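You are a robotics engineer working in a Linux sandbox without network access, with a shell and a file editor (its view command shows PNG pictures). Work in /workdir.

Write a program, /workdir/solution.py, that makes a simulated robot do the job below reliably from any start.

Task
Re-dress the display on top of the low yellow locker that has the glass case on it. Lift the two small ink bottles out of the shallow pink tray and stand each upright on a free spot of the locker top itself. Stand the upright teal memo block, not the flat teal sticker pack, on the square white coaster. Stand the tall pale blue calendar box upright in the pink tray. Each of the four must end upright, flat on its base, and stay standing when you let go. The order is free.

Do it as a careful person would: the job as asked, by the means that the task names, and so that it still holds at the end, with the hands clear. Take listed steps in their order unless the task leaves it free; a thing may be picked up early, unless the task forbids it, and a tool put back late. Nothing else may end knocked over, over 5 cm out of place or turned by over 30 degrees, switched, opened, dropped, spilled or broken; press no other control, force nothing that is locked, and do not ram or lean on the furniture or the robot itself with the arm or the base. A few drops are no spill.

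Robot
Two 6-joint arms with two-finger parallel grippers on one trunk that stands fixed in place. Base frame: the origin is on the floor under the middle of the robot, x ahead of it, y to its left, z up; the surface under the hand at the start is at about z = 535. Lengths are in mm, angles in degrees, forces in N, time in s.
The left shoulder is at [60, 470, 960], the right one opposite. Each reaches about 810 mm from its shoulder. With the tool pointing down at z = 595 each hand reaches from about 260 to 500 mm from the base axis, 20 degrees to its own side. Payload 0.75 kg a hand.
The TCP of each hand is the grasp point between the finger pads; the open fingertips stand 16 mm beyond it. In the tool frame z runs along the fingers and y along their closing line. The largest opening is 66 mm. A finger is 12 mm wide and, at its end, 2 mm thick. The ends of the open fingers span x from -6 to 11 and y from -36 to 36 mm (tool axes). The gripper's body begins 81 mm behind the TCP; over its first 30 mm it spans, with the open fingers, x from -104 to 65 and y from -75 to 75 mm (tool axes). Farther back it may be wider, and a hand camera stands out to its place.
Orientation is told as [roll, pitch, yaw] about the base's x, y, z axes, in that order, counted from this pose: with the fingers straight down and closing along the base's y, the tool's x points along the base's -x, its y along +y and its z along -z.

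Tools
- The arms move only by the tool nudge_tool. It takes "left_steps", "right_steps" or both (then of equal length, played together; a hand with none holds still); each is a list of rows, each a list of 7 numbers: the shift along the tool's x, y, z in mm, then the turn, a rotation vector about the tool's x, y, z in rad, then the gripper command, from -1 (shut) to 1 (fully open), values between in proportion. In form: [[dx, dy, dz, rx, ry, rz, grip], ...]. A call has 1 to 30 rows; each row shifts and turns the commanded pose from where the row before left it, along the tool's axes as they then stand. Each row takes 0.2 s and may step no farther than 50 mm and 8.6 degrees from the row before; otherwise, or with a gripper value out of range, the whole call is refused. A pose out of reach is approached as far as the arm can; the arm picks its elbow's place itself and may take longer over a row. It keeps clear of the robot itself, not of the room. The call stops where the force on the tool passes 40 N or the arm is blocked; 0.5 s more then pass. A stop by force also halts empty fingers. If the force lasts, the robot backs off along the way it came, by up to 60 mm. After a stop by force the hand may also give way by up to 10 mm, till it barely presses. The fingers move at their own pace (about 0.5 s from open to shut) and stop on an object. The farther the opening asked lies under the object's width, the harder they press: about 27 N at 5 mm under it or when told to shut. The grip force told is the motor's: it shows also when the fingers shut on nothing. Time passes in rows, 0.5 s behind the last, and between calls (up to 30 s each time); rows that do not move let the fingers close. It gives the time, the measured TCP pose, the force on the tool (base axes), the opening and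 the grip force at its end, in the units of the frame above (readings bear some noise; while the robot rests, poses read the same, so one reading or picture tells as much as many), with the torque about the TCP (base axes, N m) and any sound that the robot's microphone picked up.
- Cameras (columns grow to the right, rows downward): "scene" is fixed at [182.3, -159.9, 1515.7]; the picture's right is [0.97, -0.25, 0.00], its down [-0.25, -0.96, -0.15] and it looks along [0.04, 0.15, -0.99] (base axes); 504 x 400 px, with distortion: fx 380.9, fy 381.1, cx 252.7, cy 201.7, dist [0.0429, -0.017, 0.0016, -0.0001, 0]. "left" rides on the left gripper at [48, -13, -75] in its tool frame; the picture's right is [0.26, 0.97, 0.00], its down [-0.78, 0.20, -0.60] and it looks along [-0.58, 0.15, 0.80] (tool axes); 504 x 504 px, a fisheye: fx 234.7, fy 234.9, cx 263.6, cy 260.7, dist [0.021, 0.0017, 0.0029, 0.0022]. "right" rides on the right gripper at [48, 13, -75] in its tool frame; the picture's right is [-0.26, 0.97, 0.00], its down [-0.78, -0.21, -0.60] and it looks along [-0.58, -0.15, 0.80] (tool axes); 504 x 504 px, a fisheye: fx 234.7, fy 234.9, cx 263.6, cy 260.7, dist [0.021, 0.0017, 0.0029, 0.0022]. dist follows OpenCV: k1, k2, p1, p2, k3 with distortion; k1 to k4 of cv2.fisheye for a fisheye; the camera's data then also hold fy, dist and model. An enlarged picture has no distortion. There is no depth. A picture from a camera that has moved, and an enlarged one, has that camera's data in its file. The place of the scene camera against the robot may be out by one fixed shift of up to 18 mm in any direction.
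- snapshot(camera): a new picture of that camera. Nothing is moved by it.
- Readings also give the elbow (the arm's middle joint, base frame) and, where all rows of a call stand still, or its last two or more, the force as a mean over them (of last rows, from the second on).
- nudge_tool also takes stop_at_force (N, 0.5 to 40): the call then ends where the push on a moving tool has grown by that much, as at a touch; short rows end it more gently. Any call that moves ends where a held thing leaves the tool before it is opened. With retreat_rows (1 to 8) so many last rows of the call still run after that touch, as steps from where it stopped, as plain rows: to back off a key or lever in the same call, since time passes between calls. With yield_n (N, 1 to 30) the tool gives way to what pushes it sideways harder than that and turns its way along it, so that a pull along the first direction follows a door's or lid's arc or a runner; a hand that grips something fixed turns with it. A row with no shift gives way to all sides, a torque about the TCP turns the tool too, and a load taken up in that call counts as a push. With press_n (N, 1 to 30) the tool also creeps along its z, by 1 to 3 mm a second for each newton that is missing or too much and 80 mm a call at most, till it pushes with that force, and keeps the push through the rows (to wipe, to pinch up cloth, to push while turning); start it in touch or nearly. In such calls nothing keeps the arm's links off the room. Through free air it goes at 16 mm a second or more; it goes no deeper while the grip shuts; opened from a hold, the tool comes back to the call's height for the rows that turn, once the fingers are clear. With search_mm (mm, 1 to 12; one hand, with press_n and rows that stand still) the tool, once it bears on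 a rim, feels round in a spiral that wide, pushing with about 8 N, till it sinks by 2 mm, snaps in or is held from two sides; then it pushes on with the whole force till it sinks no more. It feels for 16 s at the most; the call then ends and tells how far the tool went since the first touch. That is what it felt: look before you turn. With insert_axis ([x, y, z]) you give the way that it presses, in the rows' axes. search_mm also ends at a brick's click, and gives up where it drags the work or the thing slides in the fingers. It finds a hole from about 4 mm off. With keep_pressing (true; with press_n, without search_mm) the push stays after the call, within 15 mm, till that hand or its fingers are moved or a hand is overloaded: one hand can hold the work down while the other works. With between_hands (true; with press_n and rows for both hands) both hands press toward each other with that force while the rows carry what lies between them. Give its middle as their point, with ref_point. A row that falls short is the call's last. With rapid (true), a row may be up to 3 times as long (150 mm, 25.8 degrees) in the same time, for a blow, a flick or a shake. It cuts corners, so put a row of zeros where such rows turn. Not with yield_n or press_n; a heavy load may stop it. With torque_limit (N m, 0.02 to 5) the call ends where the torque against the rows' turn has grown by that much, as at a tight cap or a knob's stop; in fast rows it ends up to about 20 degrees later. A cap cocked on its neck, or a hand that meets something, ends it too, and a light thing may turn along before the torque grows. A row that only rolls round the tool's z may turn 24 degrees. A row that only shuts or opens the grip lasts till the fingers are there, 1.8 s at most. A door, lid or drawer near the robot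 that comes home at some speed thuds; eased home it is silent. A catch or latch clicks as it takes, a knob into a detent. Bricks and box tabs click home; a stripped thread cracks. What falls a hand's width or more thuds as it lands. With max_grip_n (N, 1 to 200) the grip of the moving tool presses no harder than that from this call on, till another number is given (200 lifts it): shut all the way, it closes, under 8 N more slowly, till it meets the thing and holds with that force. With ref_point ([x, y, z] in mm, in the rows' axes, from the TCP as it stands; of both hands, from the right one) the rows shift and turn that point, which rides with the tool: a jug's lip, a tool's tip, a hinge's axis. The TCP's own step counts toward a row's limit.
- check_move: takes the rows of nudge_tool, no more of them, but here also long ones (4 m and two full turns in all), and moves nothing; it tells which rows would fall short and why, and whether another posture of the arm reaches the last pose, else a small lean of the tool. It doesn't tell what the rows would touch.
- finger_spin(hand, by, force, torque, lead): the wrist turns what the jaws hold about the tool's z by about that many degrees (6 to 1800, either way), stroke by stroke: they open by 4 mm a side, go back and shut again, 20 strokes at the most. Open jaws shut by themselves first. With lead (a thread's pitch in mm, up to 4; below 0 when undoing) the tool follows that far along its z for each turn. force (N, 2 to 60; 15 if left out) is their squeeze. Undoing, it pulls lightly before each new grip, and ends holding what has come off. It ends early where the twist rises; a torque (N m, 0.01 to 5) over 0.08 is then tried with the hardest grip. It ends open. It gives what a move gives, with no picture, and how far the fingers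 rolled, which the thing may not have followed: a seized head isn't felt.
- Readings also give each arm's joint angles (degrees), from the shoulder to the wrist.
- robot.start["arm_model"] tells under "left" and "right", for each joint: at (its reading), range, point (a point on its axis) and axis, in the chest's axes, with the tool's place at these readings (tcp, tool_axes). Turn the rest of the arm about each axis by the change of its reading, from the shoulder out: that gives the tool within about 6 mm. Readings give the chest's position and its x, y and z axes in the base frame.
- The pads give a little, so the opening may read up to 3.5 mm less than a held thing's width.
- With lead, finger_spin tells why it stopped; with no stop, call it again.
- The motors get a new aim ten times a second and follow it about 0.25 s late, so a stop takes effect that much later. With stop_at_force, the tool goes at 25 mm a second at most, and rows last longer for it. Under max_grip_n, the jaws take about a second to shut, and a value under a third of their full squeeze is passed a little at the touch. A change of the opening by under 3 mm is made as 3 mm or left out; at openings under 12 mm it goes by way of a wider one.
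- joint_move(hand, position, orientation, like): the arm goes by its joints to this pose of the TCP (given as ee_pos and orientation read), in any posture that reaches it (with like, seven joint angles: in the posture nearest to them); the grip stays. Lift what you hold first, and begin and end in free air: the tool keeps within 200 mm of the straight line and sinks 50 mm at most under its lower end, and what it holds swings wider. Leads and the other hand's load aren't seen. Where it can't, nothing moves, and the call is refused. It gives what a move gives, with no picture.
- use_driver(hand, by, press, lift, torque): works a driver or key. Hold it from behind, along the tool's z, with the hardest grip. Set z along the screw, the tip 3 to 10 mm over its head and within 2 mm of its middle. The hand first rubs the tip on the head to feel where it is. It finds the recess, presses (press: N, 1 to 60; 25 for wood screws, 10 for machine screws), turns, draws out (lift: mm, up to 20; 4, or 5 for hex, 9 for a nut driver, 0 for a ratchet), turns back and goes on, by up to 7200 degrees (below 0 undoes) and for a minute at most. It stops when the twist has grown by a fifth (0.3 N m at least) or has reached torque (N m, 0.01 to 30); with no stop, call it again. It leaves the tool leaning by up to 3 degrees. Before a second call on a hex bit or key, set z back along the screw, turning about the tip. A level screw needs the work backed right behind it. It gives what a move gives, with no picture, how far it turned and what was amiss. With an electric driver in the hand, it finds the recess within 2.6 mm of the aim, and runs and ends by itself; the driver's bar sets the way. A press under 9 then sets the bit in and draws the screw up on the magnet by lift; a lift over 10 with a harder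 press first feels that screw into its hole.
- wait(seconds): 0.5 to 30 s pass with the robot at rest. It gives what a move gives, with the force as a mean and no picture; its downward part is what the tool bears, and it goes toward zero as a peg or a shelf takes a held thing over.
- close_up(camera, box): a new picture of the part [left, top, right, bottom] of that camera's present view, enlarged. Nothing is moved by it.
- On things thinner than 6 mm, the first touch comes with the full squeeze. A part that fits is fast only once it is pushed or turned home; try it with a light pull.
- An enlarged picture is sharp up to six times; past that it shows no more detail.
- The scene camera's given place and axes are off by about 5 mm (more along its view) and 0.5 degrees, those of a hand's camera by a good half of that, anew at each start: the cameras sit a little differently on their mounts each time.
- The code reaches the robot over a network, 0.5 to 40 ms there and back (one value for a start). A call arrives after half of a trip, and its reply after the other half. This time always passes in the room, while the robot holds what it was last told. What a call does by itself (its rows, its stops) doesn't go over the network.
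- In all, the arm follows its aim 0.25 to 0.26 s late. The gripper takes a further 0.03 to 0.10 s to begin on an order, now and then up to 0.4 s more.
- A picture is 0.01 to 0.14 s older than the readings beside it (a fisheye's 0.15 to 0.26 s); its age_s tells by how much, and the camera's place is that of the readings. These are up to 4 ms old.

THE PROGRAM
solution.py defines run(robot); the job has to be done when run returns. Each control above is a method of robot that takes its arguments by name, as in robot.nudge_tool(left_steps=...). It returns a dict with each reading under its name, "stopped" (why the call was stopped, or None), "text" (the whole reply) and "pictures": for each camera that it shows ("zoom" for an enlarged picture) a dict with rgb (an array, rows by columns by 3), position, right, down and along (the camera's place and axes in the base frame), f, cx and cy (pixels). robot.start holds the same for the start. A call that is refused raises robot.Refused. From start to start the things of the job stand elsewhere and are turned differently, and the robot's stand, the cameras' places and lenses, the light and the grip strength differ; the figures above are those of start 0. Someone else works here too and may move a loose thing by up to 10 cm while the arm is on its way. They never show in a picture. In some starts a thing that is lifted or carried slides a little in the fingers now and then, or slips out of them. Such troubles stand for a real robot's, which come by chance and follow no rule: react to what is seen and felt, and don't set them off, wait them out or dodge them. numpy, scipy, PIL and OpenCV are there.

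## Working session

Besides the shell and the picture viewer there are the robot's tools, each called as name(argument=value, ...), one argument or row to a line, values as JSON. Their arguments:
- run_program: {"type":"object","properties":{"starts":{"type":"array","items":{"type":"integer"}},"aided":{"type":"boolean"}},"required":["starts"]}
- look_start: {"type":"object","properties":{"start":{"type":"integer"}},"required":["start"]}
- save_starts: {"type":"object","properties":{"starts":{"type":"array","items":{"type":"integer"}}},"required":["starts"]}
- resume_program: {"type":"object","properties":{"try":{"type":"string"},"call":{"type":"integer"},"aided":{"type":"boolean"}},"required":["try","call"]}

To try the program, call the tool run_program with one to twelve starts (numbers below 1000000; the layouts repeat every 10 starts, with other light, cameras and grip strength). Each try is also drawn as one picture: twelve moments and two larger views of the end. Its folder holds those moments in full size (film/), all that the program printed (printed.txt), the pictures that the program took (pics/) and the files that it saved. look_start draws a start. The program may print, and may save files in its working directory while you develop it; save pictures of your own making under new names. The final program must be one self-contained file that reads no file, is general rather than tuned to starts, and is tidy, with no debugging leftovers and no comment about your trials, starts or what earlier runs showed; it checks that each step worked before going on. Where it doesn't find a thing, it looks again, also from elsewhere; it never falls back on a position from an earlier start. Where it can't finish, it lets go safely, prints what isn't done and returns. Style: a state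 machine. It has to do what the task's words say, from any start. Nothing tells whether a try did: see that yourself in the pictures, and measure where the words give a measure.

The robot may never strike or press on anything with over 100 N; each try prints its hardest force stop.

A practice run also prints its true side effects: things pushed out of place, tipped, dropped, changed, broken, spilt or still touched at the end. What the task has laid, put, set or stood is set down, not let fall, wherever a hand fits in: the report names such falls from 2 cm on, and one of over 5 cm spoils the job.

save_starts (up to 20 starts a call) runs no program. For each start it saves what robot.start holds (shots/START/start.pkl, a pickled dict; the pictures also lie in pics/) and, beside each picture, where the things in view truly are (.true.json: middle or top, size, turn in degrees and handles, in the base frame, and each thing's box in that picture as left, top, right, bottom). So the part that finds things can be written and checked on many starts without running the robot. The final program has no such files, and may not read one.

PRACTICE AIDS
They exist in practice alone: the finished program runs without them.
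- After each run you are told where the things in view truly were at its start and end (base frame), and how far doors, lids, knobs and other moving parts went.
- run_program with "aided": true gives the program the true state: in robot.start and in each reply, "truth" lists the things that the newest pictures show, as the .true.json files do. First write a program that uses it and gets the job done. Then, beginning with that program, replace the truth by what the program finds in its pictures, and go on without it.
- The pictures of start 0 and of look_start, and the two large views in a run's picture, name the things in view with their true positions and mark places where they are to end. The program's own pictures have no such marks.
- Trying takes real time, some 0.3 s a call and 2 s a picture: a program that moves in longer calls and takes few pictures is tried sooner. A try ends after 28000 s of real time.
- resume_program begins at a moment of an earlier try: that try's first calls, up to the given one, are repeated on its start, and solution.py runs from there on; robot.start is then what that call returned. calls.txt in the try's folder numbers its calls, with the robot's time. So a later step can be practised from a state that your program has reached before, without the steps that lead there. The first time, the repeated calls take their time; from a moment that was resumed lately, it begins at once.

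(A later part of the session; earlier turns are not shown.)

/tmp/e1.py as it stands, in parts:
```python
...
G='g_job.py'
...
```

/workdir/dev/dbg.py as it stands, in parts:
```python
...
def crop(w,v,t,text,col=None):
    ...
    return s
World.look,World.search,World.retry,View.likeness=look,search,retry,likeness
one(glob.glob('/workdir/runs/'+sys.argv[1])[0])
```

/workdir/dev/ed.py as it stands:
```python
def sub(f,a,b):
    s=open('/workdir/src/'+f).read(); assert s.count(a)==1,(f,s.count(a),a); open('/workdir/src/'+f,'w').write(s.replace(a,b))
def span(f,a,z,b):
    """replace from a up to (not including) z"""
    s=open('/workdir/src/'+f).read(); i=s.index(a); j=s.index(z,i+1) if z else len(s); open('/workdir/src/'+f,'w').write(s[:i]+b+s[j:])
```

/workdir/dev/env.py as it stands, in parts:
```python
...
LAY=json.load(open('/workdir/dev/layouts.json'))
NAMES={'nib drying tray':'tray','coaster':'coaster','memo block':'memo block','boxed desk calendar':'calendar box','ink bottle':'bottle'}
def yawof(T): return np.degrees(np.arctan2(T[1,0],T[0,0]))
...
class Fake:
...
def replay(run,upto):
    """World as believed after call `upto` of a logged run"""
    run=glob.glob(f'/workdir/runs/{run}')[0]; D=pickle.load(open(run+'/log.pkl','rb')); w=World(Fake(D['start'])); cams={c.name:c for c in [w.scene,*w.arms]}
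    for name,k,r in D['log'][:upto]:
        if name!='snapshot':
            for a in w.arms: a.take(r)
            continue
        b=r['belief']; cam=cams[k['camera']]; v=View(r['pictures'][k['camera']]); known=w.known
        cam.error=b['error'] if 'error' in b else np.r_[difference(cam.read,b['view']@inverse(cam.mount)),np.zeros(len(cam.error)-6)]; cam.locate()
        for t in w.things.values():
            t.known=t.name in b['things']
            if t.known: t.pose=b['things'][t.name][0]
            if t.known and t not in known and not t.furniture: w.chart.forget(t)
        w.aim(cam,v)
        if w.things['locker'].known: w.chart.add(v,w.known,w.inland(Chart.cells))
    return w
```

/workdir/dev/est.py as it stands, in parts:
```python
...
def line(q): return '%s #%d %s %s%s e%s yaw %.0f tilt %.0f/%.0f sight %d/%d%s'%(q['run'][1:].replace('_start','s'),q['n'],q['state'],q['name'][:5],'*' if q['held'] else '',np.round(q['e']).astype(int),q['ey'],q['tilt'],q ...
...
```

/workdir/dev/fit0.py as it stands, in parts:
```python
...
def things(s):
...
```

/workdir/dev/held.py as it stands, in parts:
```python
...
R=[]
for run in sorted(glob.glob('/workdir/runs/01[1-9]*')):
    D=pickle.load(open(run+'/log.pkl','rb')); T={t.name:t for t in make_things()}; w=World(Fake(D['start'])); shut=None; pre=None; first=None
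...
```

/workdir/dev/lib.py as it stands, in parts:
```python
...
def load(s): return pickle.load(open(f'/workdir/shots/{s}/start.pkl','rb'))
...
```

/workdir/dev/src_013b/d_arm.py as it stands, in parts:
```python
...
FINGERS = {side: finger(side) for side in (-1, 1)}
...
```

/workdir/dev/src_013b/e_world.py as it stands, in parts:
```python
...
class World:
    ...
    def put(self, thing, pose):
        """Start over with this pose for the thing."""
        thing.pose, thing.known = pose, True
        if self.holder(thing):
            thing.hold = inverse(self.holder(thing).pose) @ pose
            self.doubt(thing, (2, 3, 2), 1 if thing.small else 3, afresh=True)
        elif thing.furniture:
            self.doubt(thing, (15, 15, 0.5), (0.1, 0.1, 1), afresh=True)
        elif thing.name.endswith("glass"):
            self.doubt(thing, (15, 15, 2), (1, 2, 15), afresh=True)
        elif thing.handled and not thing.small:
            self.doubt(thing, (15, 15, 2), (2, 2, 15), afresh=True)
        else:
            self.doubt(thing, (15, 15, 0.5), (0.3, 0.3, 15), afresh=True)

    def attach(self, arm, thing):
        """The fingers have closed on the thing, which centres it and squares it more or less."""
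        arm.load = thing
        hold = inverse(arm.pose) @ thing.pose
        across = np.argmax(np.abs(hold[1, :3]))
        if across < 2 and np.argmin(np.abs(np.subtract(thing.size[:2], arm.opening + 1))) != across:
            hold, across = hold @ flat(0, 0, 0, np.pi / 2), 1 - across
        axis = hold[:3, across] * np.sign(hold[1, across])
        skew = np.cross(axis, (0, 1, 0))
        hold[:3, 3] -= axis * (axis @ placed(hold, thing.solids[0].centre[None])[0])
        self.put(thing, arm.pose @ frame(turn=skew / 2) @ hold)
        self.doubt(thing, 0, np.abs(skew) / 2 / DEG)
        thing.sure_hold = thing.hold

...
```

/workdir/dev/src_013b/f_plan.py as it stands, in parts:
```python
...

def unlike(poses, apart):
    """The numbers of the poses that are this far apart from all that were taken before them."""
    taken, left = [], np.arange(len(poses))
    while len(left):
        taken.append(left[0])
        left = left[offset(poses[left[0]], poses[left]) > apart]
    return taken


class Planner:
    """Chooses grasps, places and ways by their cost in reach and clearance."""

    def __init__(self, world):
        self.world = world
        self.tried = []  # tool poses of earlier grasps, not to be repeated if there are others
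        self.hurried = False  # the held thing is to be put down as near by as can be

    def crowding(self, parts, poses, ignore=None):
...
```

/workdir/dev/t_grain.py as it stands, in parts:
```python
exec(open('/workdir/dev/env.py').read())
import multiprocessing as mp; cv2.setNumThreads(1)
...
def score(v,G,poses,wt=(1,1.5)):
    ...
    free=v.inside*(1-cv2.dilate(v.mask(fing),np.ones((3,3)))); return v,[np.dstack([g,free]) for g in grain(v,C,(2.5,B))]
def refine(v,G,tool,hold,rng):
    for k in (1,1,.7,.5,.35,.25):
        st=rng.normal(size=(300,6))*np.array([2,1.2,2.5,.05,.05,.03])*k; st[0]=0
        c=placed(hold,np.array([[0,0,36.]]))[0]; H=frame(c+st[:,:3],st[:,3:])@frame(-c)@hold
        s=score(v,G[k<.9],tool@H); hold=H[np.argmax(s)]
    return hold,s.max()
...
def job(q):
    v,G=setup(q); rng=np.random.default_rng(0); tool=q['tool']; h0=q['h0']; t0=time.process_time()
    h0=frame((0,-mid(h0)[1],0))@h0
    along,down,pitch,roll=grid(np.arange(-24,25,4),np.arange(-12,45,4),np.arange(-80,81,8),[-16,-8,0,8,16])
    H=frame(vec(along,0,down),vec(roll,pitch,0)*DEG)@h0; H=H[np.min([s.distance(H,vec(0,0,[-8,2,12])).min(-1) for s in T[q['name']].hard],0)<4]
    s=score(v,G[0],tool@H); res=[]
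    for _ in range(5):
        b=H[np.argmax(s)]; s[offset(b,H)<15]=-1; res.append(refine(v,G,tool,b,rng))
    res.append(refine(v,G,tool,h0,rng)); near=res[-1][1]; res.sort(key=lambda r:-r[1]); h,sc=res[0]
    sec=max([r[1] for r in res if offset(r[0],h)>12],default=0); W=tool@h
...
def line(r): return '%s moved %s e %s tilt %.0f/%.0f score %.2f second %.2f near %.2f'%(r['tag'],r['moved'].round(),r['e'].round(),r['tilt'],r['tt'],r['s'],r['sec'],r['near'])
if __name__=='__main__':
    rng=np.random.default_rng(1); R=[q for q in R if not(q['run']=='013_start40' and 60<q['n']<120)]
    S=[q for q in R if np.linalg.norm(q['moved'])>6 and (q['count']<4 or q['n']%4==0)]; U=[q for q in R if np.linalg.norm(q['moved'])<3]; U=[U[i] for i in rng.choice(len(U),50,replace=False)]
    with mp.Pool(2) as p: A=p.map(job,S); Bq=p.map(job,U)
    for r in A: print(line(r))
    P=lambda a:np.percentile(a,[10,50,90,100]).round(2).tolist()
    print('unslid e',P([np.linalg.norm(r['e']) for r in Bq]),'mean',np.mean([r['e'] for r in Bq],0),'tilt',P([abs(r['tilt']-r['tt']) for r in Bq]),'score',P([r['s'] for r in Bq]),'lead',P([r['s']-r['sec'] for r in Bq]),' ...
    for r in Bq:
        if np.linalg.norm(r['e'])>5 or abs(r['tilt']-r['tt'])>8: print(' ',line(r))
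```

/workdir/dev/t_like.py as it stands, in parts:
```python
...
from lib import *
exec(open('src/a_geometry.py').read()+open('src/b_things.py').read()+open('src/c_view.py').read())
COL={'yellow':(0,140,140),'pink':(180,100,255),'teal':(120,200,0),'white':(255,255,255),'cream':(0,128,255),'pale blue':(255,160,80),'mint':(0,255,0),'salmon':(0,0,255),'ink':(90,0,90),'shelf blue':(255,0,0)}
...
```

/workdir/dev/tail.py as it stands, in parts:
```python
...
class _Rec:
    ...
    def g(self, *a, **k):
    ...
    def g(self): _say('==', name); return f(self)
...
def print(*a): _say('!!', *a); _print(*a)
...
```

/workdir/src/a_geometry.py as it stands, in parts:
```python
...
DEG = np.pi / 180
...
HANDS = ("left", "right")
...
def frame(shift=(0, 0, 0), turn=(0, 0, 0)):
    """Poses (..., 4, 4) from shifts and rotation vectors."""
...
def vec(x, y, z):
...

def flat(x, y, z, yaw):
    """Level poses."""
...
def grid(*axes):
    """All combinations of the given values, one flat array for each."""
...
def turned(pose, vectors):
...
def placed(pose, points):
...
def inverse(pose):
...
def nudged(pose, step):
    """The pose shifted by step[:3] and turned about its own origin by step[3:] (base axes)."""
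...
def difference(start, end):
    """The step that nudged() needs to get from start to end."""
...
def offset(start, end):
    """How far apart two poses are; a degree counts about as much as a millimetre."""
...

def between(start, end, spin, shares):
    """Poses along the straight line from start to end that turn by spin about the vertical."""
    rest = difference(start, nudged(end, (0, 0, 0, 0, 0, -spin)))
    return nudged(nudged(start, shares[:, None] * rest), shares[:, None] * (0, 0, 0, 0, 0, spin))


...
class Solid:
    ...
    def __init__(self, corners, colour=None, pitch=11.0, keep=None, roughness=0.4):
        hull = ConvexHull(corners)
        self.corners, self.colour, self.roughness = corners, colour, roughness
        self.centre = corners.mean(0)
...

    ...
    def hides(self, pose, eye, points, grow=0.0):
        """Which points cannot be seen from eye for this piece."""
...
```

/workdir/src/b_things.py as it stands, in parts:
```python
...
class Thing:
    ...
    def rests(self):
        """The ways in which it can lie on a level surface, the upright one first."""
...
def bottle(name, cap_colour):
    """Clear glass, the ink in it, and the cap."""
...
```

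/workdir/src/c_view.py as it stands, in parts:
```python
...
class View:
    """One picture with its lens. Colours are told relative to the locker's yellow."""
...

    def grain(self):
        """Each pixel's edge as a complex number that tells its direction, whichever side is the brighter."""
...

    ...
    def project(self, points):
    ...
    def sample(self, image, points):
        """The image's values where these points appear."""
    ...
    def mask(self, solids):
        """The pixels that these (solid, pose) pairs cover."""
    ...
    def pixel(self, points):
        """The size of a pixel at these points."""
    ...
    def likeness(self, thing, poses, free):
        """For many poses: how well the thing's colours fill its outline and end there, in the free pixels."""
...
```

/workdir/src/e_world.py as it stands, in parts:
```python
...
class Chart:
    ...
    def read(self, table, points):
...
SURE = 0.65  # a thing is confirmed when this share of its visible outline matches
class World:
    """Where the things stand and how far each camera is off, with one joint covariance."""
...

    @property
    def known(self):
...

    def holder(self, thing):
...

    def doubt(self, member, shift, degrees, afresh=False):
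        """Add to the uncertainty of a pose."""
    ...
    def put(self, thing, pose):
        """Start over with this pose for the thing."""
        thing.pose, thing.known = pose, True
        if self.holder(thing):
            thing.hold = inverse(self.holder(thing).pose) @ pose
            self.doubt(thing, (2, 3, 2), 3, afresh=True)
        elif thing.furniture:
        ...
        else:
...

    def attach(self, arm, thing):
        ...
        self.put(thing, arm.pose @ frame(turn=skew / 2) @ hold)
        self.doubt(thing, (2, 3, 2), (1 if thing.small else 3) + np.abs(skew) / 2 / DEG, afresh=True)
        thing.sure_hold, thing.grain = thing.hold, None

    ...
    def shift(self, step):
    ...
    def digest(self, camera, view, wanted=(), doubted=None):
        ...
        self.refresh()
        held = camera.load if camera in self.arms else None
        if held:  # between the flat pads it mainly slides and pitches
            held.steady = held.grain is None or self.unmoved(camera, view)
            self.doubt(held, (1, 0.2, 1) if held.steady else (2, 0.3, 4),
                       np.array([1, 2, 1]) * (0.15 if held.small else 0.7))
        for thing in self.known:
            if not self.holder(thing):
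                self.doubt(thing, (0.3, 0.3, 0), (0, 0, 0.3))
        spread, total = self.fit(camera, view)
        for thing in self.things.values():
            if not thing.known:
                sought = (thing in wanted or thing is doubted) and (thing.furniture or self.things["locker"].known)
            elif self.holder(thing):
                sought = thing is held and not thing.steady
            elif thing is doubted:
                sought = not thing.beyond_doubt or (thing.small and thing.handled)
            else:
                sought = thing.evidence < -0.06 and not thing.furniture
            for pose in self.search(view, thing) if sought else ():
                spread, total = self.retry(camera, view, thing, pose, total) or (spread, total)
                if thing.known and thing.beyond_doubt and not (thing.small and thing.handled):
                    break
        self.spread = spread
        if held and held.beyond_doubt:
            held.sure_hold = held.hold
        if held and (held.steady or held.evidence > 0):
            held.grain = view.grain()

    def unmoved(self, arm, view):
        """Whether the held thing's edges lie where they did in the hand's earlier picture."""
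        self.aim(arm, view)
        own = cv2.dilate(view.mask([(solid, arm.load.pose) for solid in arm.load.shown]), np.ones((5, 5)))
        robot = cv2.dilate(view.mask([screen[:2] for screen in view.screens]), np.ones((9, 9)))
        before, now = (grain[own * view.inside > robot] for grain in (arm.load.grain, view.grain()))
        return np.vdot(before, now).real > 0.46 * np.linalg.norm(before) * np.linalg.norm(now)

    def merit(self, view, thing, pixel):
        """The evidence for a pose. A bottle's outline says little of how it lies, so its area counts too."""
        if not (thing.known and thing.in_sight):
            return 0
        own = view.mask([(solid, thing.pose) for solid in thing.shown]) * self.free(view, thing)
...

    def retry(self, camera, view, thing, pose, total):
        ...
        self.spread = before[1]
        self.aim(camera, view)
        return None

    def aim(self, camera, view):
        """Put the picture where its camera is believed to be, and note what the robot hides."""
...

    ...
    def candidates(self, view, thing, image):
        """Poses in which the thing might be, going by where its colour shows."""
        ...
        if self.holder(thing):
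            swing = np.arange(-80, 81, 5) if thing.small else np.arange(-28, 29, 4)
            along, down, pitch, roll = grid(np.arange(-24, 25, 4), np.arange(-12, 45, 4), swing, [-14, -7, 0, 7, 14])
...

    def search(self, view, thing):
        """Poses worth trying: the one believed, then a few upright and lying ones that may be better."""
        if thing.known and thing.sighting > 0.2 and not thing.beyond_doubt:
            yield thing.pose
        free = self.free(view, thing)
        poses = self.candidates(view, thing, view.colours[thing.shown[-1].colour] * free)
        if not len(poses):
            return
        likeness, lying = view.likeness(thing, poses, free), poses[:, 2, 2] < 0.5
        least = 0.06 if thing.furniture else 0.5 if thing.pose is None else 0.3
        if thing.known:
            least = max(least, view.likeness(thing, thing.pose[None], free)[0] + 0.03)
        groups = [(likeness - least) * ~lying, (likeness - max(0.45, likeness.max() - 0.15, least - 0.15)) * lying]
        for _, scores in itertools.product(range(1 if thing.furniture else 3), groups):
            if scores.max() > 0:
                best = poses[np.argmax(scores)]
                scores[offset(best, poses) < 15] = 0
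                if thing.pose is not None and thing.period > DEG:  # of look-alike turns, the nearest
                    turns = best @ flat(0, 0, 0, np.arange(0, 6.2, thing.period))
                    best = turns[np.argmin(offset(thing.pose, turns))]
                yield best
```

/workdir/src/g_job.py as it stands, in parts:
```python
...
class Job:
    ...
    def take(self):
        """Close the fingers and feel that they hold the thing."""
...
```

```bash
cd /workdir && python3 - <<'E'
s=open('dev/t_grain.py').read()
i=s.index("if __name__")
s=s[:i]+'''if __name__=='__main__':
    rng=np.random.default_rng(1); R=[q for q in R if not(q['run']=='013_start40' and 60<q['n']<120)]
    S=[q for q in R if q['moved'][2]>13 and q['count']<6]; U=[q for q in R if np.linalg.norm(q['moved'])<3]; U=[U[i] for i in rng.choice(len(U),60,replace=False)]
    with mp.Pool(2) as p: A=p.map(job,S); Bq=p.map(job,U)
    P=lambda a:np.percentile(a,[10,50,90,100]).round(2).tolist()
    print('slid',' '.join('%.0f/%d:z%.0f'%(r['tilt'],r['tt'],r['e'][2]) for r in A),'score',P([r['s'] for r in A]))
    print('unslid e',P([np.linalg.norm(r['e']) for r in Bq]),'mean',np.mean([r['e'] for r in Bq],0),'tilt',P([abs(r['tilt']-r['tt']) for r in Bq]),'score',P([r['s'] for r in Bq]),'lead',P([r['s']-r['sec'] for r in Bq]),'dt %.1f'%Bq[0]['dt'])
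'''
s=s.replace("def refine(v,G,tool,hold,rng):","PR=float(os.environ.get('PR',.002))\ndef prior(h0,H): return PR*np.degrees(np.linalg.norm(difference(h0,H)[...,3:],axis=-1))**.5*5\ndef refine(v,G,tool,hold,rng,h0):")
s=s.replace("s=score(v,G[k<.9],tool@H);","s=score(v,G[k<.9],tool@H)-prior(h0,H);").replace("refine(v,G,tool,b,rng)","refine(v,G,tool,b,rng,h0)").replace("refine(v,G,tool,h0,rng)","refine(v,G,tool,h0,rng,h0)")
open('dev/t_grain.py','w').write(s)
E
export OMP_NUM_THREADS=1 OPENBLAS_NUM_THREADS=1; for e in "PR=0.002" "C=0.01" "C=0.3" "B=0.5" "Z1=33 Z0=4" "Z0=3"; do echo $e; env $e python3 dev/t_grain.py 2>&1 | sed 's/  */ /g' | head -5; done
```

```text
PR=0.002
slid 3/1:z-2 22/18:z3 18/19:z2 4/15:z3 5/11:z-3 5/6:z1 4/0:z1 5/0:z1 9/4:z2 8/4:z1 1/1:z-1 2/1:z-0 5/7:z2 34/40:z3 34/40:z3 66/64:z7 66/64:z7 66/63:z7 score [0.48, 0.55, 0.61, 0.62]
unslid e [1.37, 2.8, 3.92, 10.59] mean [-0.3 -0.6 0.8] tilt [0.97, 2.23, 3.52, 29.15] score [0.49, 0.54, 0.57, 0.61] lead [0.06, 0.1, 0.14, 0.17] dt 1.4
C=0.01
slid 3/1:z-2 22/18:z3 21/19:z2 4/15:z2 5/11:z-2 5/6:z1 4/0:z1 4/0:z2 8/4:z1 8/4:z2 1/1:z-0 1/1:z0 6/7:z2 34/40:z3 34/40:z3 65/64:z7 66/64:z7 65/63:z7 score [0.5, 0.57, 0.63, 0.64]
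unslid e [1.53, 2.82, 4.06, 10.59] mean [-0.2 -0.6 0.8] tilt [0.93, 2.22, 3.31, 29.3] score [0.53, 0.57, 0.61, 0.64] lead [0.06, 0.1, 0.16, 0.55] dt 1.5
C=0.3
slid 2/1:z0 23/18:z2 18/19:z3 7/15:z6 6/11:z-3 11/6:z-2 5/0:z1 5/0:z2 9/4:z2 8/4:z1 1/1:z-1 2/1:z-0 5/7:z2 36/40:z4 35/40:z4 65/64:z4 65/64:z3 66/63:z4 score [0.42, 0.46, 0.56, 0.57]
unslid e [1.24, 2.7, 4.41, 10.0] mean [-0. -0.7 0.2] tilt [1.02, 2.64, 4.05, 26.44] score [0.4, 0.45, 0.49, 0.51] lead [0.03, 0.1, 0.14, 0.19] dt 1.5
B=0.5
slid 3/1:z-2 22/18:z3 18/19:z3 5/15:z4 6/11:z-3 5/6:z1 5/0:z1 5/0:z1 9/4:z1 8/4:z1 1/1:z0 1/1:z1 6/7:z2 34/40:z3 34/40:z3 65/64:z6 65/64:z6 65/63:z7 score [0.51, 0.59, 0.65, 0.65]
unslid e [1.36, 2.7, 4.59, 8.64] mean [-0.2 -0.6 0.8] tilt [0.77, 2.14, 3.36, 28.96] score [0.53, 0.58, 0.61, 0.65] lead [0.05, 0.11, 0.15, 0.2] dt 1.5
Z1=33 Z0=4
slid 2/1:z-1 22/18:z3 18/19:z2 4/15:z3 5/11:z-3 5/6:z2 4/0:z2 5/0:z1 9/4:z1 8/4:z1 1/1:z-1 1/1:z0 5/7:z2 35/40:z3 35/40:z4 64/64:z6 65/64:z7 65/63:z7 score [0.48, 0.55, 0.61, 0.61]
unslid e [1.48, 2.87, 4.41, 5.09] mean [-0.1 -0.7 0.5] tilt [0.86, 2.06, 3.53, 27.12] score [0.48, 0.53, 0.57, 0.6] lead [0.04, 0.09, 0.14, 0.15] dt 1.6
Z0=3
slid 3/1:z-2 21/18:z3 21/19:z1 4/15:z3 6/11:z-3 5/6:z1 5/0:z2 5/0:z2 8/4:z2 8/4:z1 1/1:z-1 2/1:z-0 5/7:z1 35/40:z5 35/40:z5 66/64:z8 65/64:z4 66/63:z8 score [0.48, 0.55, 0.61, 0.62]
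unslid e [1.48, 2.86, 4.25, 10.59] mean [-0.3 -0.6 0.8] tilt [1.39, 2.42, 3.8, 29.15] score [0.48, 0.53, 0.57, 0.6] lead [0.05, 0.1, 0.13, 0.17] dt 1.5
```

```bash
cd /workdir && python3 - <<'E'
exec(open('dev/ed.py').read())
span('c_view.py','    def grain(self):','    @property','''    def grain(self, faint):
        """Each pixel's edge as a complex number that tells its direction, whichever side is the brighter."""
        log = np.log(cv2.GaussianBlur(self.rgb, (0, 0), 1) + 12)
        square = ((cv2.Sobel(log, -1, 1, 0) + 1j * cv2.Sobel(log, -1, 0, 1)) ** 2).sum(2)
        return square / (np.abs(square) + faint)

''')
s=open('src/c_view.py').read().rstrip('\n')+'''

    def agreement(self, thing, poses, field):
        """For many poses: how well the thing's edges follow the picture's; field holds grain and free pixels."""
        total = length = 0
        for solid, other in itertools.permutations(thing.shown):
            points = placed(poses, solid.points)
            first, second = ((turned(poses, solid.faces[:, k]) * (points - self.eye)).sum(-1) < 0 for k in (0, 1))
            sharp = solid.faces.prod(1).sum(-1) < 0.5
            shown = ((first != second) | (first & sharp)) & ~other.hides(poses, self.eye, points)
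            points, tangents = points[shown], turned(poses, solid.tangents)[shown]
            right, down = np.subtract(self.project(points + tangents), self.project(points))
            real, imaginary, free = self.sample(field, points).T
            weight, fit = np.zeros((2,) + shown.shape)
            weight[shown] = free * np.hypot(right, down) * self.pixel(points)[:, 0] * solid.pitch
            fit[shown] = -((real - 1j * imaginary) * np.exp(2j * np.arctan2(down, right))).real
            total, length = total + (weight * fit).sum(-1), length + weight.sum(-1)
        return total / (length + 75)
'''
open('src/c_view.py','w').write(s)
sub('a_geometry.py','self.corners, self.colour, self.roughness = corners, colour, roughness','self.corners, self.colour, self.pitch, self.roughness = corners, colour, pitch, roughness')
sub('e_world.py','self.doubt(thing, (2, 3, 2), 3, afresh=True)','self.doubt(thing, (2, 3, 2), 1 if thing.small else 3, afresh=True)')
sub('e_world.py','''        self.doubt(thing, (2, 3, 2), (1 if thing.small else 3) + np.abs(skew) / 2 / DEG, afresh=True)''','''        self.doubt(thing, 0, np.abs(skew) / 2 / DEG)''')
sub('e_world.py','''            held.steady = held.grain is None or self.unmoved(camera, view)
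''','''            self.aim(camera, view)
            held.steady = held.grain is None or self.unmoved(view, held) or (held.small and self.track(view, held))
''')
sub('e_world.py','sought = thing is held and not thing.steady','sought = thing is held and not (thing.steady or thing.small)')
sub('e_world.py','held.grain = view.grain()','held.grain = view.grain(1)')
span('e_world.py','    def unmoved(','    def merit(','''    def unmoved(self, view, thing):
        """Whether the held thing's edges lie where they did in the hand's earlier picture."""
        own = cv2.dilate(view.mask([(solid, thing.pose) for solid in thing.shown]), np.ones((5, 5)))
        own *= cv2.erode(self.free(view, thing), np.ones((7, 7)))
        before, now = (grain[own > 0] for grain in (thing.grain, view.grain(1)))
        return np.vdot(before, now).real > 0.46 * np.linalg.norm(before) * np.linalg.norm(now)

    def track(self, view, thing):
        """Find a bottle that has moved in the fingers by its edges: from so near, it mirrors all colours."""
        grain, free = view.grain(0.03), self.free(view, thing)
        coarse, fine = (np.dstack([cv2.GaussianBlur(np.dstack([grain.real, grain.imag]), (0, 0), blur), free])
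                        for blur in (2.5, 0.7))
        poses = self.candidates(view, thing, None)
        order = np.argsort(-view.agreement(thing, poses, coarse))[:300]
        steps = np.random.default_rng(0).normal(size=(6, 300, 6)) * (2, 2, 2, 0.05, 0.05, 0.04)
        steps[:, 0] = 0
        neck, results = frame((0, 0, 36)), []
        for pose in [thing.pose, *poses[order[unlike(poses[order], 15)[:5]]]]:
            for step, scale in zip(steps, (1, 1, 0.7, 0.5, 0.35, 0.25)):
                near = nudged(pose @ neck, scale * step) @ inverse(neck)
                turn = np.linalg.norm(difference(thing.pose, near)[:, 3:], axis=1)
                scores = view.agreement(thing, near, fine if scale < 1 else coarse) - 0.075 * np.sqrt(turn)
                pose = near[np.argmax(scores)]
            results.append((scores.max(), pose))
        score, pose = max(results, key=lambda result: result[0])
        if score > 0.4:
            self.put(thing, pose)
        return score > 0.4

''')
sub('e_world.py','swing = np.arange(-80, 81, 5) if thing.small else np.arange(-28, 29, 4)','swing = np.arange(-80, 81, 8) if thing.small else np.arange(-28, 29, 4)')
s=open('src/f_plan.py').read(); i=s.index('def unlike('); j=s.index('class Planner'); fn=s[i:j]; open('src/f_plan.py','w').write(s[:i]+s[j:])
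sub('a_geometry.py','def between(',fn+'def between(')
s=open('dev/dbg.py').read()
s=s.replace("World.look,World.search","""_tr=World.track
def track(w,v,t):
    r=_tr(w,v,t)
    if N[0] in want: print('  track',r); crop(w,v,t,'#%d track %s tilt %d'%(N[0],r,np.degrees(np.arccos(min(1,t.pose[2,2])))))
    return r
World.track=track
World.look,World.search""",1); open('dev/dbg.py','w').write(s)
E
cat > dev/brief.py <<'E'
"""first line of each run of bad looks in est.pkl"""
exec(open('/workdir/dev/bad.py').read().split('for q in R')[0]); last=None; n=0
for q in R:
    bad=q['focus'] and q['cam']!='scene' and q['state'] not in('survey','finish') and (np.linalg.norm(q['e'])>7 or (abs(q['ey'])>10 and q['ttilt']<45) or abs(q['tilt']-q['ttilt'])>7 or (not q['held'] and (q['s']<.5 or q['v']<.15)))
    bad|=q['jump'] and (np.linalg.norm(q['e'])>7 or abs(q['tilt']-q['ttilt'])>7)
    key=(q['run'],q['name'],q['held'])
    if bad and (key!=last or q['n']>n+12): print(line(q))
    if bad: last,n=key,q['n']
E
export OMP_NUM_THREADS=1 OPENBLAS_NUM_THREADS=1; time python3 dev/est.py 013_start40 013_start44 011_start10 011_start17 011_start15 012_start15 | cut -c1-150 | head -12; python3 dev/brief.py | head -40
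```

```text
mean look time 1.07
white free 41 xy [0.7 1.5 2.5] z [0.1 0.3 0.3] yaw [ 1.1  2.3 65.4] tilt [0.  0.1 0.1] sight [52. 69. 87.] vis [40. 60. 71.]
white held 76 xy [1.5 2.3 3.2] z [0.4 1.4 3.6] yaw [0.6 1.5 4.3] tilt [ 3.2  4.2 10.5] sight [24. 31. 76.] vis [29. 43. 52.]
black free 47 xy [ 1.   6.1 10.7] z [ 0.1  4.8 11. ] yaw [0.6 2.6 6.3] tilt [ 0.  36.1 90. ] sight [70. 78. 87.] vis [24. 42. 60.]
black held 80 xy [2.  3.4 4.8] z [1.2 7.  8.1] yaw [ 0.9  1.9 17. ] tilt [2.  4.3 9. ] sight [62. 73. 88.] vis [19. 19. 36.]
calen free 22 xy [1.  2.  2.1] z [0.3 0.4 0.6] yaw [0.5 0.8 0.8] tilt [0.1 0.3 0.5] sight [ 90.  93. 100.] vis [ 88.  88. 100.]
calen held 43 xy [0.7 4.5 5.9] z [0.6 1.6 4. ] yaw [0.3 1.  1.9] tilt [0.3 1.5 4.3] sight [ 58.  76. 100.] vis [53. 57. 63.]
memo free 18 xy [ 5.1  7.4 70.3] z [ 0.2  0.5 35.1] yaw [0.8 1.2 1.2] tilt [ 0.2  0.5 89.1] sight [ 13.  91. 100.] vis [ 86.  86. 100.]
memo held 35 xy [3.3 6.5 7.7] z [1.2 2.5 3. ] yaw [0.5 0.9 1.4] tilt [0.5 1.7 5.5] sight [ 97. 100. 100.] vis [41. 50. 78.]
70 bad
13s40 #130 recover black e[-10   3  11] yaw -1 tilt 0/90 sight 84/61
13s40 #208 recover black e[-9  0 11] yaw -2 tilt 0/90 sight 76/59 JUMP
13s44 #144 recover black e[-9 -7  0] yaw 87 tilt 0/0 sight 82/40 JUMP
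11s10 #53 lift black* e[1 2 7] yaw -1 tilt 3/5 sight 72/26
11s10 #166 back_off memo  e[-70   9  35] yaw -1 tilt 1/90 sight 13/95 JUMP
11s17 #20 approach white e[0 0 0] yaw -65 tilt 0/0 sight 95/52
11s17 #145 approach memo  e[5 5 0] yaw -1 tilt 0/0 sight 100/86
11s17 #154 lift memo * e[6 5 1] yaw -1 tilt 0/0 sight 100/40
11s15 #62 carry black* e[-3  2  1] yaw 17 tilt 10/1 sight 72/26
12s15 #33 lift white* e[0 1 4] yaw -1 tilt 10/0 sight 63/45
real	4m22.239s
user	6m49.836s
sys	0m28.727s
```

```bash
cd /workdir && python3 - <<'E'
exec(open('dev/ed.py').read())
sub('e_world.py','''        if score > 0.4:
            self.put''','''        if score > 0.4 and offset(thing.pose, pose) > 6:
            self.put''')
E
export OMP_NUM_THREADS=1 OPENBLAS_NUM_THREADS=1
(python3 dev/dbg.py 013_start40 130 208 | head -24; cp view/o.png view/a.png;  python3 dev/dbg.py 011_start17 20 25 | head; cp view/o.png view/b.png) | sed 's/  */ /g'
python3 -c "
import cv2,numpy as np
I=[cv2.imread('/workdir/view/%s.png'%c) for c in 'ab']; cv2.imwrite('/workdir/view/o.png',np.vstack(I))"
```

```text
 search black-capped bottle 84/61 
 likeness n13560 upright 0.48 lying 0.64
 likeness n1 upright 0.58 lying 0.00
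 retry [ 450.3 -270.2 556. -32. 0. ] -> [ 450.1 -271.3 556. -40.5 0. ] 100/60 False
# 130
 search calendar box 33/42 
 retry [ 291.1 -357.1 534.9 4. 1. ] -> [ 282.8 -354. 534.8 -0.1 1. ] 17/34 False
 likeness n1409 upright 0.31 lying 0.00
 likeness n1 upright 0.33 lying 0.00
 search white-capped bottle 94/80 
 likeness n13560 upright 0.90 lying 0.46
 likeness n1 upright 0.89 lying 0.00
 search black-capped bottle 0/64 
 likeness n13560 upright 0.42 lying 0.62
 likeness n1 upright 0.04 lying 0.00
 retry [ 510. -309. 535. -84. 1.] -> [ 518.1 -308.9 535. -98.7 1. ] 76/61 True
 retry [ 498.1 -298.3 556. -16. 0. ] -> [ 497.9 -302.4 556. -38. 0. ] 100/52 False
 retry [ 507. -306. 535. -116. 1.] -> [ 518. -309.1 535. -100.6 1. ] 75/57 False
 retry [ 494.3 -318.9 556. 159.1 0. ] -> [ 496.9 -312.8 556. -36.4 -0. ] 91/57 False
 retry [ 510. -309. 535. -156. 1.] -> [ 521.8 -313. 535. -177. 1. ] 70/47 False
# 208
# 20
 search calendar box 26/30 
 retry [ 316.4 -297.2 535. 110. 1. ] -> [ 316.5 -297.2 535. 110.1 1. ] 26/30 False
 likeness n332 upright 0.21 lying 0.00
 likeness n1 upright 0.25 lying 0.00
# 25
```

View /workdir/view/o.png

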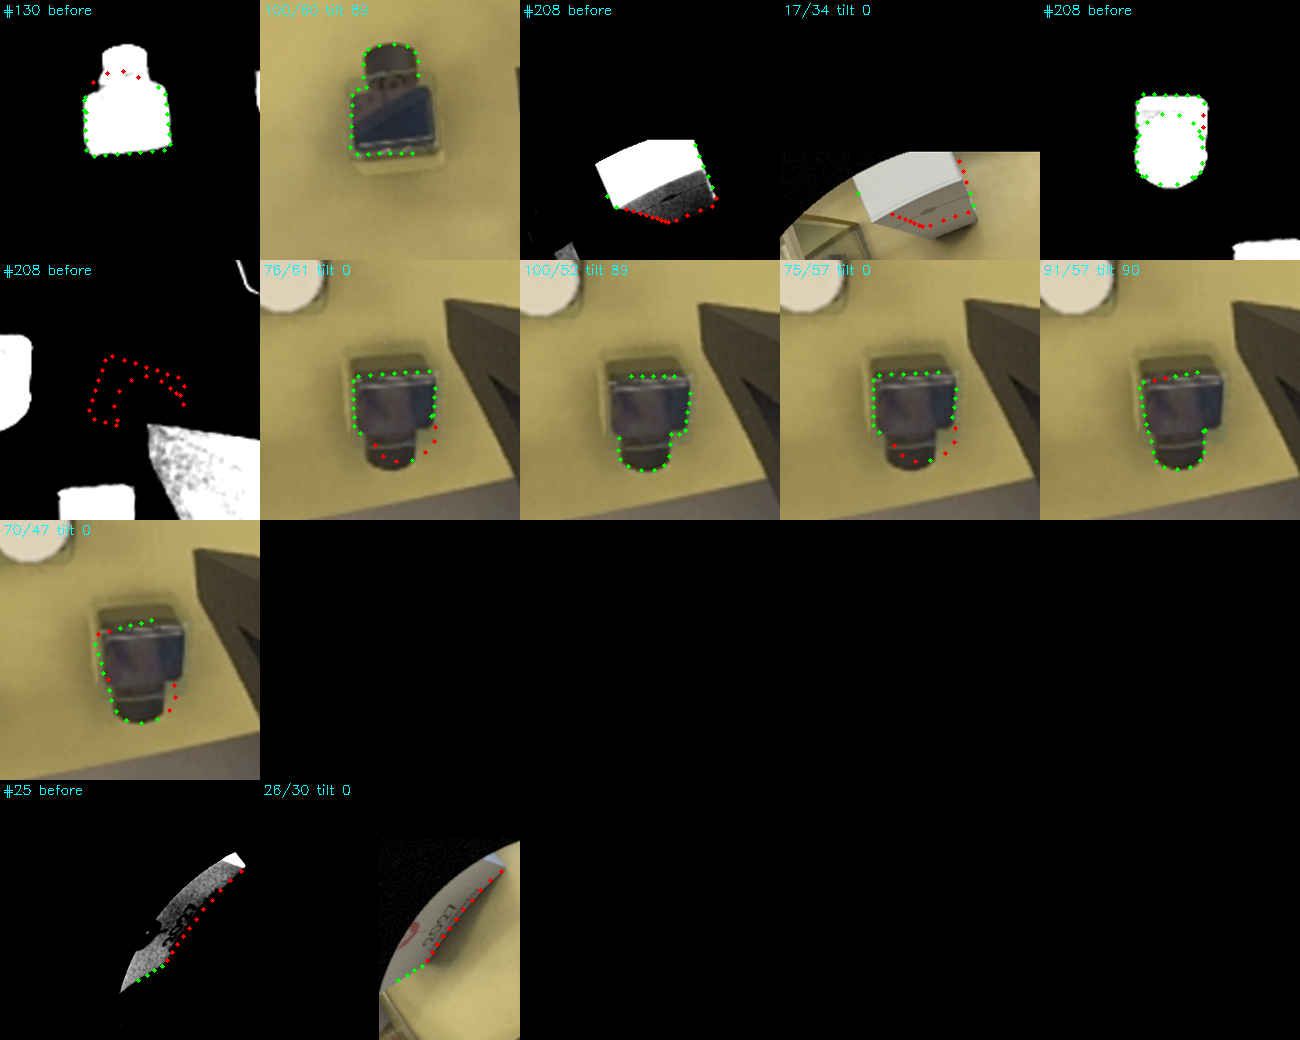

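```bash
cd /workdir && cat > dev/t_free.py <<'E'
exec(open('/workdir/dev/env.py').read())
import multiprocessing as mp; cv2.setNumThreads(1)
def collect():
    R=[]
    for run in sorted(glob.glob('/workdir/runs/01[1-9]*')):
        D=pickle.load(open(run+'/log.pkl','rb')); w=World(Fake(D['start'])); shut=False
        for i,(name,k,r) in enumerate(D['log']):
            if name!='snapshot':
                for a in w.arms: a.take(r)
                shut=min(a.opening for a in w.arms)<60; continue
            if k['camera']=='scene' or shut: continue
            b=r['belief']; arm=w.arms[HANDS.index(k['camera'])]; tool=b['view']@inverse(arm.mount); T=r.get('truth',[]); tr=[x for x in T if 'tray' in x['name']]
            if not tr or 'tray' not in b['things']: continue
            off=b['things']['tray'][0][:3,3]-tr[0]['centre']; off[2]=0; dy=(yawof(b['things']['tray'][0])-tr[0]['yaw']+45)%90-45
            for x in T:
                c=np.array(x['centre'])+off
                if x['name']!='ink bottle' or np.hypot(*(c-tool[:3,3])[:2])>70 or np.linalg.norm(c-b['view'][:3,3])>330: continue
                R.append(dict(tag='%s #%d'%(run[-12:].split('/')[-1],i+1),pic=r['pictures'][arm.name],view=b['view'],tool=tool,c=c,yaw=x['yaw']+dy,tilt=x['tilt'],opening=arm.opening))
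    return R
t=bottle('b','dark')
def job(q):
    v=View(q['pic']); v.pose=q['view']; fing=[(s,q['tool']@frame((0,sd*q['opening']/2,0))) for sd,s in FINGERS.items()]
    free=v.inside*(1-cv2.dilate(v.mask(fing),np.ones((3,3)))); g=v.grain(float(os.environ.get('C',.03))); t0=time.process_time()
    co,fi=(np.dstack([cv2.GaussianBlur(np.dstack([g.real,g.imag]),(0,0),b),free]) for b in (2.5,.7))
    floor=539 if min(abs(q['c'][2]-z) for z in ((567,) if q['tilt']<45 else (556,560)))<1.5 else 535
    steps=np.random.default_rng(0).normal(size=(4,150,6))*(2,2,0,0,0,.12); steps[:,0]=0; out=[]
    for k,rest in enumerate(t.rests()):
        x,y,yaw=grid(np.arange(-15,16,3),np.arange(-15,16,3),np.arange(0,360 if k else 180,15)*DEG)
        P=flat(q['c'][0]+x,q['c'][1]+y,floor,yaw)@rest; o=np.argsort(-v.agreement(t,P,co))[:100]; res=[]
        for p in P[o[unlike(P[o],15)[:2]]]:
            for st,sc in zip(steps,(1,.6,.4,.25)):
                N=nudged(p,sc*st); s=v.agreement(t,N,fi if sc<1 else co); p=N[np.argmax(s)]
            res.append((s.max(),p))
        out.append(max(res,key=lambda r:r[0]))
    return dict(tag=q['tag'],s=np.array([o[0] for o in out]),ey=(yawof(out[0][1])-q['yaw']+90)%180-90,tilt=q['tilt'],z=q['c'][2],d=np.linalg.norm(q['c']-v.eye),dt=time.process_time()-t0)
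if __name__=='__main__':
    R=collect(); rng=np.random.default_rng(0); L=[q for q in R if q['tilt']>45]; U=[q for q in R if q['tilt']<5]; U=[U[i] for i in rng.choice(len(U),200,replace=False)]
    with mp.Pool(2) as p: A=p.map(job,L); B=p.map(job,U)
    print('lying:',' | '.join('%s z%d d%d %s'%(r['tag'][-6:],r['z'],r['d'],(100*r['s']).astype(int)) for r in A))
    P=lambda a:np.percentile(a,[0,2,10,50,90,98,100]).round(2).tolist()
    for lo,hi in((0,130),(130,200),(200,400)):
        Q=[r for r in B if lo<=r['d']<hi]; print(lo,len(Q),'score',P([r['s'][0] for r in Q]),'lead',P([r['s'][0]-r['s'][1:].max() for r in Q]),'yaw',P([abs(r['ey']) for r in Q]))
    print(B[0]['dt'])
E
export OMP_NUM_THREADS=1 OPENBLAS_NUM_THREADS=1; time python3 dev/t_free.py 2>&1 | sed 's/  */ /g' | head
```

```text
Traceback (most recent call last):
 File "/workdir/dev/t_free.py", line 37, in <module>
 R=collect(); rng=np.random.default_rng(0); L=[q for q in R if q['tilt']>45]; U=[q for q in R if q['tilt']<5]; U=[U[i] for i in rng.choice(len(U),200,replace=False)]
 File "/workdir/dev/t_free.py", line 16, in collect
 c=np.array(x['centre'])+off
 ~^^^^^^^^^^
KeyError: 'centre'
real	0m0.514s
user	0m0.436s
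sys	0m0.072s
```

```bash
cd /workdir && sed -i "s/            for x in T:/            for x in [x for x in T if x['name']=='ink bottle']:/" dev/t_free.py; export OMP_NUM_THREADS=1 OPENBLAS_NUM_THREADS=1; time python3 dev/t_free.py 2>&1 | sed 's/  */ /g' | head
```

```text
lying: 10 #37 z552 d202 [52 66 48] | 40 #48 z556 d206 [50 58 50] | 40 #50 z556 d220 [44 43 42] | 40 #53 z556 d143 [34 42 36] | 40 #55 z556 d148 [35 43 38] | 40 #59 z556 d105 [40 44 37] | 40 #63 z556 d176 [35 40 39] | 40 #68 z556 d210 [50 53 46] | 40 #71 z556 d142 [44 56 50] | 40 #75 z556 d97 [42 53 46] | 0 #130 z552 d223 [44 55 42] | 0 #133 z552 d224 [42 56 37] | 0 #135 z552 d186 [40 54 43] | 0 #138 z552 d264 [52 57 42] | 0 #140 z552 d170 [42 59 45]
0 38 score [0.47, 0.47, 0.49, 0.54, 0.59, 0.6, 0.61] lead [0.05, 0.07, 0.09, 0.15, 0.2, 0.22, 0.25] yaw [0.08, 0.3, 0.44, 2.12, 8.25, 88.12, 88.59]
130 88 score [0.43, 0.45, 0.49, 0.57, 0.63, 0.64, 0.65] lead [0.0, 0.06, 0.1, 0.16, 0.22, 0.24, 0.26] yaw [0.1, 0.13, 0.41, 2.05, 5.23, 86.66, 88.74]
200 74 score [0.47, 0.52, 0.55, 0.61, 0.65, 0.67, 0.68] lead [0.04, 0.05, 0.08, 0.18, 0.24, 0.25, 0.28] yaw [0.04, 0.08, 0.41, 2.26, 4.86, 8.49, 87.73]
0.6710882549999999
real	1m14.092s
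user	2m7.001s
sys	0m9.962s
```

```bash
cd /workdir && python3 - <<'E'
exec(open('dev/ed.py').read())
span('e_world.py','        held = camera.load if','    def aim(','''        held = camera.load if camera in self.arms else None
        if held:  # between the flat pads it mainly slides and pitches
            self.aim(camera, view)
            held.steady = held.grain is None or self.unmoved(view, held) or (held.small and self.track(view, held))
            self.doubt(held, (1, 0.2, 1) if held.steady else (2, 0.3, 4),
                       np.array([1, 2, 1]) * (0.15 if held.small else 0.7))
        for thing in self.known:
            if not self.holder(thing):
                self.doubt(thing, (0.3, 0.3, 0), (0, 0, 0.3))
        spread, total = self.fit(camera, view)
        for thing in self.things.values():
            if not thing.known:
                sought = (thing in wanted or thing is doubted) and (thing.furniture or self.things["locker"].known)
            elif self.holder(thing):
                sought = thing is held and not (thing.steady or thing.small)
            elif thing is doubted:
                sought = not thing.beyond_doubt
            else:
                sought = thing.evidence < -0.06 and not thing.furniture
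            for pose in self.search(view, thing) if sought else ():
                spread, total = self.retry(camera, view, thing, pose, total) or (spread, total)
                if thing.known and thing.beyond_doubt:
                    break
        if doubted and doubted.known and doubted.small and doubted.handled and not held:
            pose = self.toppled(view, doubted)
            if pose is not None:
                self.shift(-total)
                self.put(doubted, pose)
                spread = self.fit(camera, view)[0]
        self.spread = spread
        if held and held.beyond_doubt:
            held.sure_hold = held.hold
        if held and (held.steady or held.evidence > 0):
            held.grain = view.grain(1)

    def unmoved(self, view, thing):
        """Whether the held thing's edges lie where they did in the hand's earlier picture."""
        own = cv2.dilate(view.mask([(solid, thing.pose) for solid in thing.shown]), np.ones((5, 5)))
        own *= cv2.erode(self.free(view, thing), np.ones((7, 7)))
        before, now = (grain[own > 0] for grain in (thing.grain, view.grain(1)))
        return np.vdot(before, now).real > 0.46 * np.linalg.norm(before) * np.linalg.norm(now)

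    def track(self, view, thing):
        """Find a bottle that has moved in the fingers by its edges: from so near, it mirrors all colours."""
        score, pose = view.trace(thing, self.candidates(view, thing, None), self.free(view, thing),
                                 freedom=(2, 2, 2, 0.05, 0.05, 0.04), stickiness=0.075)
        if score > 0.4 and offset(thing.pose, pose) > 6:
            self.put(thing, pose)
        return score > 0.4

    def toppled(self, view, thing):
        """A bottle's pose, if its edges show that it stands or lies otherwise than believed."""
        x, y, yaw = grid(*[np.arange(-18, 19, 3)] * 2, np.arange(0, 360, 15) * DEG)
        spots = thing.middle + vec(x, y, 0)
        level = flat(spots[:, 0], spots[:, 1], self.floor(spots), yaw)
        upright, *lying = thing.rests()
        poses = np.concatenate([level[yaw < np.pi] @ upright] + [level @ rest for rest in lying])
        score, pose = view.trace(thing, poses, self.free(view, thing),
                                 freedom=(2, 2, 0, 0, 0, 0.12), stickiness=0.02)
        changed = pose[2, 2] < 0.5 if thing.upright else offset(thing.pose, pose) > 25
        return pose if changed and score > 0.38 else None

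    def retry(self, camera, view, thing, pose, total):
        """Fit the picture again with the thing at this pose; undo that unless it then matches better."""
        margin = 0.02 if self.holder(thing) else 0.08 + 0.1 * (pose[2, 2] < 0.5 and not thing.small)
        needed = max(0.02, thing.evidence * thing.known) + margin
        newcomer = None if self.holder(thing) or (thing.known and pose is thing.pose) else thing
        before = [dict(vars(member)) for member in self.slots], self.spread.copy()
        self.shift(-total)
        self.put(thing, pose)
        result = self.fit(camera, view, newcomer)
        if thing.sighting >= 0.2 if thing.furniture else thing.sighting >= SURE and thing.evidence >= needed:
            return result
        for member, state in zip(self.slots, before[0]):
            vars(member).update(state)
        self.spread = before[1]
        self.aim(camera, view)
        return None

''')
span('e_world.py','    def search(',None,'''    def search(self, view, thing):
        """Poses worth trying: the one believed, then a few unlike ones that explain the picture better."""
        if thing.known and thing.sighting > 0.2:
            yield thing.pose
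        free = self.free(view, thing)
        poses = self.candidates(view, thing, view.colours[thing.shown[-1].colour] * free)
        if not len(poses):
            return
        scores = view.likeness(thing, poses, free) - 0.1 * (poses[:, 2, 2] < 0.5)
        least = 0.06 if thing.furniture else 0.5 if thing.pose is None else 0.3
        if thing.known:
            least = max(least, view.likeness(thing, thing.pose[None], free)[0] + 0.03)
        for _ in range(1 if thing.furniture else 3):
            if scores.max() <= least:
                return
            best = poses[np.argmax(scores)]
            scores[offset(best, poses) < 15] = 0
            if thing.pose is not None and thing.period > DEG:  # of look-alike turns, the nearest
                turns = best @ flat(0, 0, 0, np.arange(0, 6.2, thing.period))
                best = turns[np.argmin(offset(thing.pose, turns))]
            yield best
''')
s=open('src/c_view.py').read().rstrip('\n')+'''

    def trace(self, thing, poses, free, freedom, stickiness):
        """The best agreement near the thing's pose or near these poses, and where; turning costs a little."""
        grain = self.grain(0.03)
        coarse, fine = (np.dstack([cv2.GaussianBlur(np.dstack([grain.real, grain.imag]), (0, 0), blur), free])
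                        for blur in (2.5, 0.7))
        poses = poses[np.argsort(-self.agreement(thing, poses, coarse))[:300]]
        steps = np.random.default_rng(0).normal(size=(6, 300, 6)) * freedom
        steps[:, 0] = 0
        pivot, results = frame((0, 0, 0.6 * thing.size[2])), []
        for pose in [thing.pose, *poses[unlike(poses, 15)[:7]]]:
            for step, scale in zip(steps, (1, 1, 0.7, 0.5, 0.35, 0.25)):
                near = nudged(pose @ pivot, scale * step) @ inverse(pivot)
                twins = np.array([near, near @ flat(0, 0, 0, thing.period)])
                turns = np.linalg.norm(difference(thing.pose, twins)[..., 3:], axis=-1)
                scores = self.agreement(thing, near, fine if scale < 1 else coarse) - stickiness * turns.min(0) ** 0.5
                best = np.argmax(scores)
                pose = twins[np.argmin(turns[:, best]), best]
            results.append((scores[best], pose))
        return max(results, key=lambda result: result[0])
'''
open('src/c_view.py','w').write(s)
sub('e_world.py','''        thing.pose, thing.known = pose, True
''','''        thing.pose, thing.known = pose, True
        thing.dropped |= pose[2, 2] < 0.5 and not self.holder(thing)
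''')
E
export OMP_NUM_THREADS=1 OPENBLAS_NUM_THREADS=1; time python3 dev/est.py 013_start40 013_start44 011_start10 011_start17 011_start15 012_start15 | cut -c1-150 | head -4; python3 dev/brief.py | head -40
```

```text
mean look time 0.69
white free 41 xy [0.7 1.8 2.5] z [0.1 0.3 0.3] yaw [ 1.1  2.3 65.4] tilt [0.  0.1 0.1] sight [52. 71. 86.] vis [40. 60. 71.]
white held 76 xy [1.2 1.9 3.4] z [0.4 1.3 2.3] yaw [0.6 1.6 5.2] tilt [0.7 4.3 8.7] sight [25. 33. 77.] vis [29. 42. 52.]
black free 47 xy [1.  2.4 4. ] z [0.1 0.4 0.7] yaw [0.6 2.6 6.3] tilt [0.  0.1 0.2] sight [70. 79. 88.] vis [24. 42. 60.]
13s44 #124 set_down white* e[-1  2 -1] yaw 1 tilt 9/0 sight 25/57
13s44 #144 recover black e[-9 -7  0] yaw 87 tilt 0/0 sight 82/40 JUMP
11s10 #166 back_off memo  e[-70   9  35] yaw -1 tilt 1/90 sight 13/95 JUMP
11s17 #20 approach white e[0 0 0] yaw -65 tilt 0/0 sight 95/52
11s17 #145 approach memo  e[5 5 0] yaw -1 tilt 0/0 sight 100/86
11s17 #154 lift memo * e[6 6 2] yaw -1 tilt 1/0 sight 100/50
real	2m44.475s
user	4m25.290s
sys	0m18.071s
```

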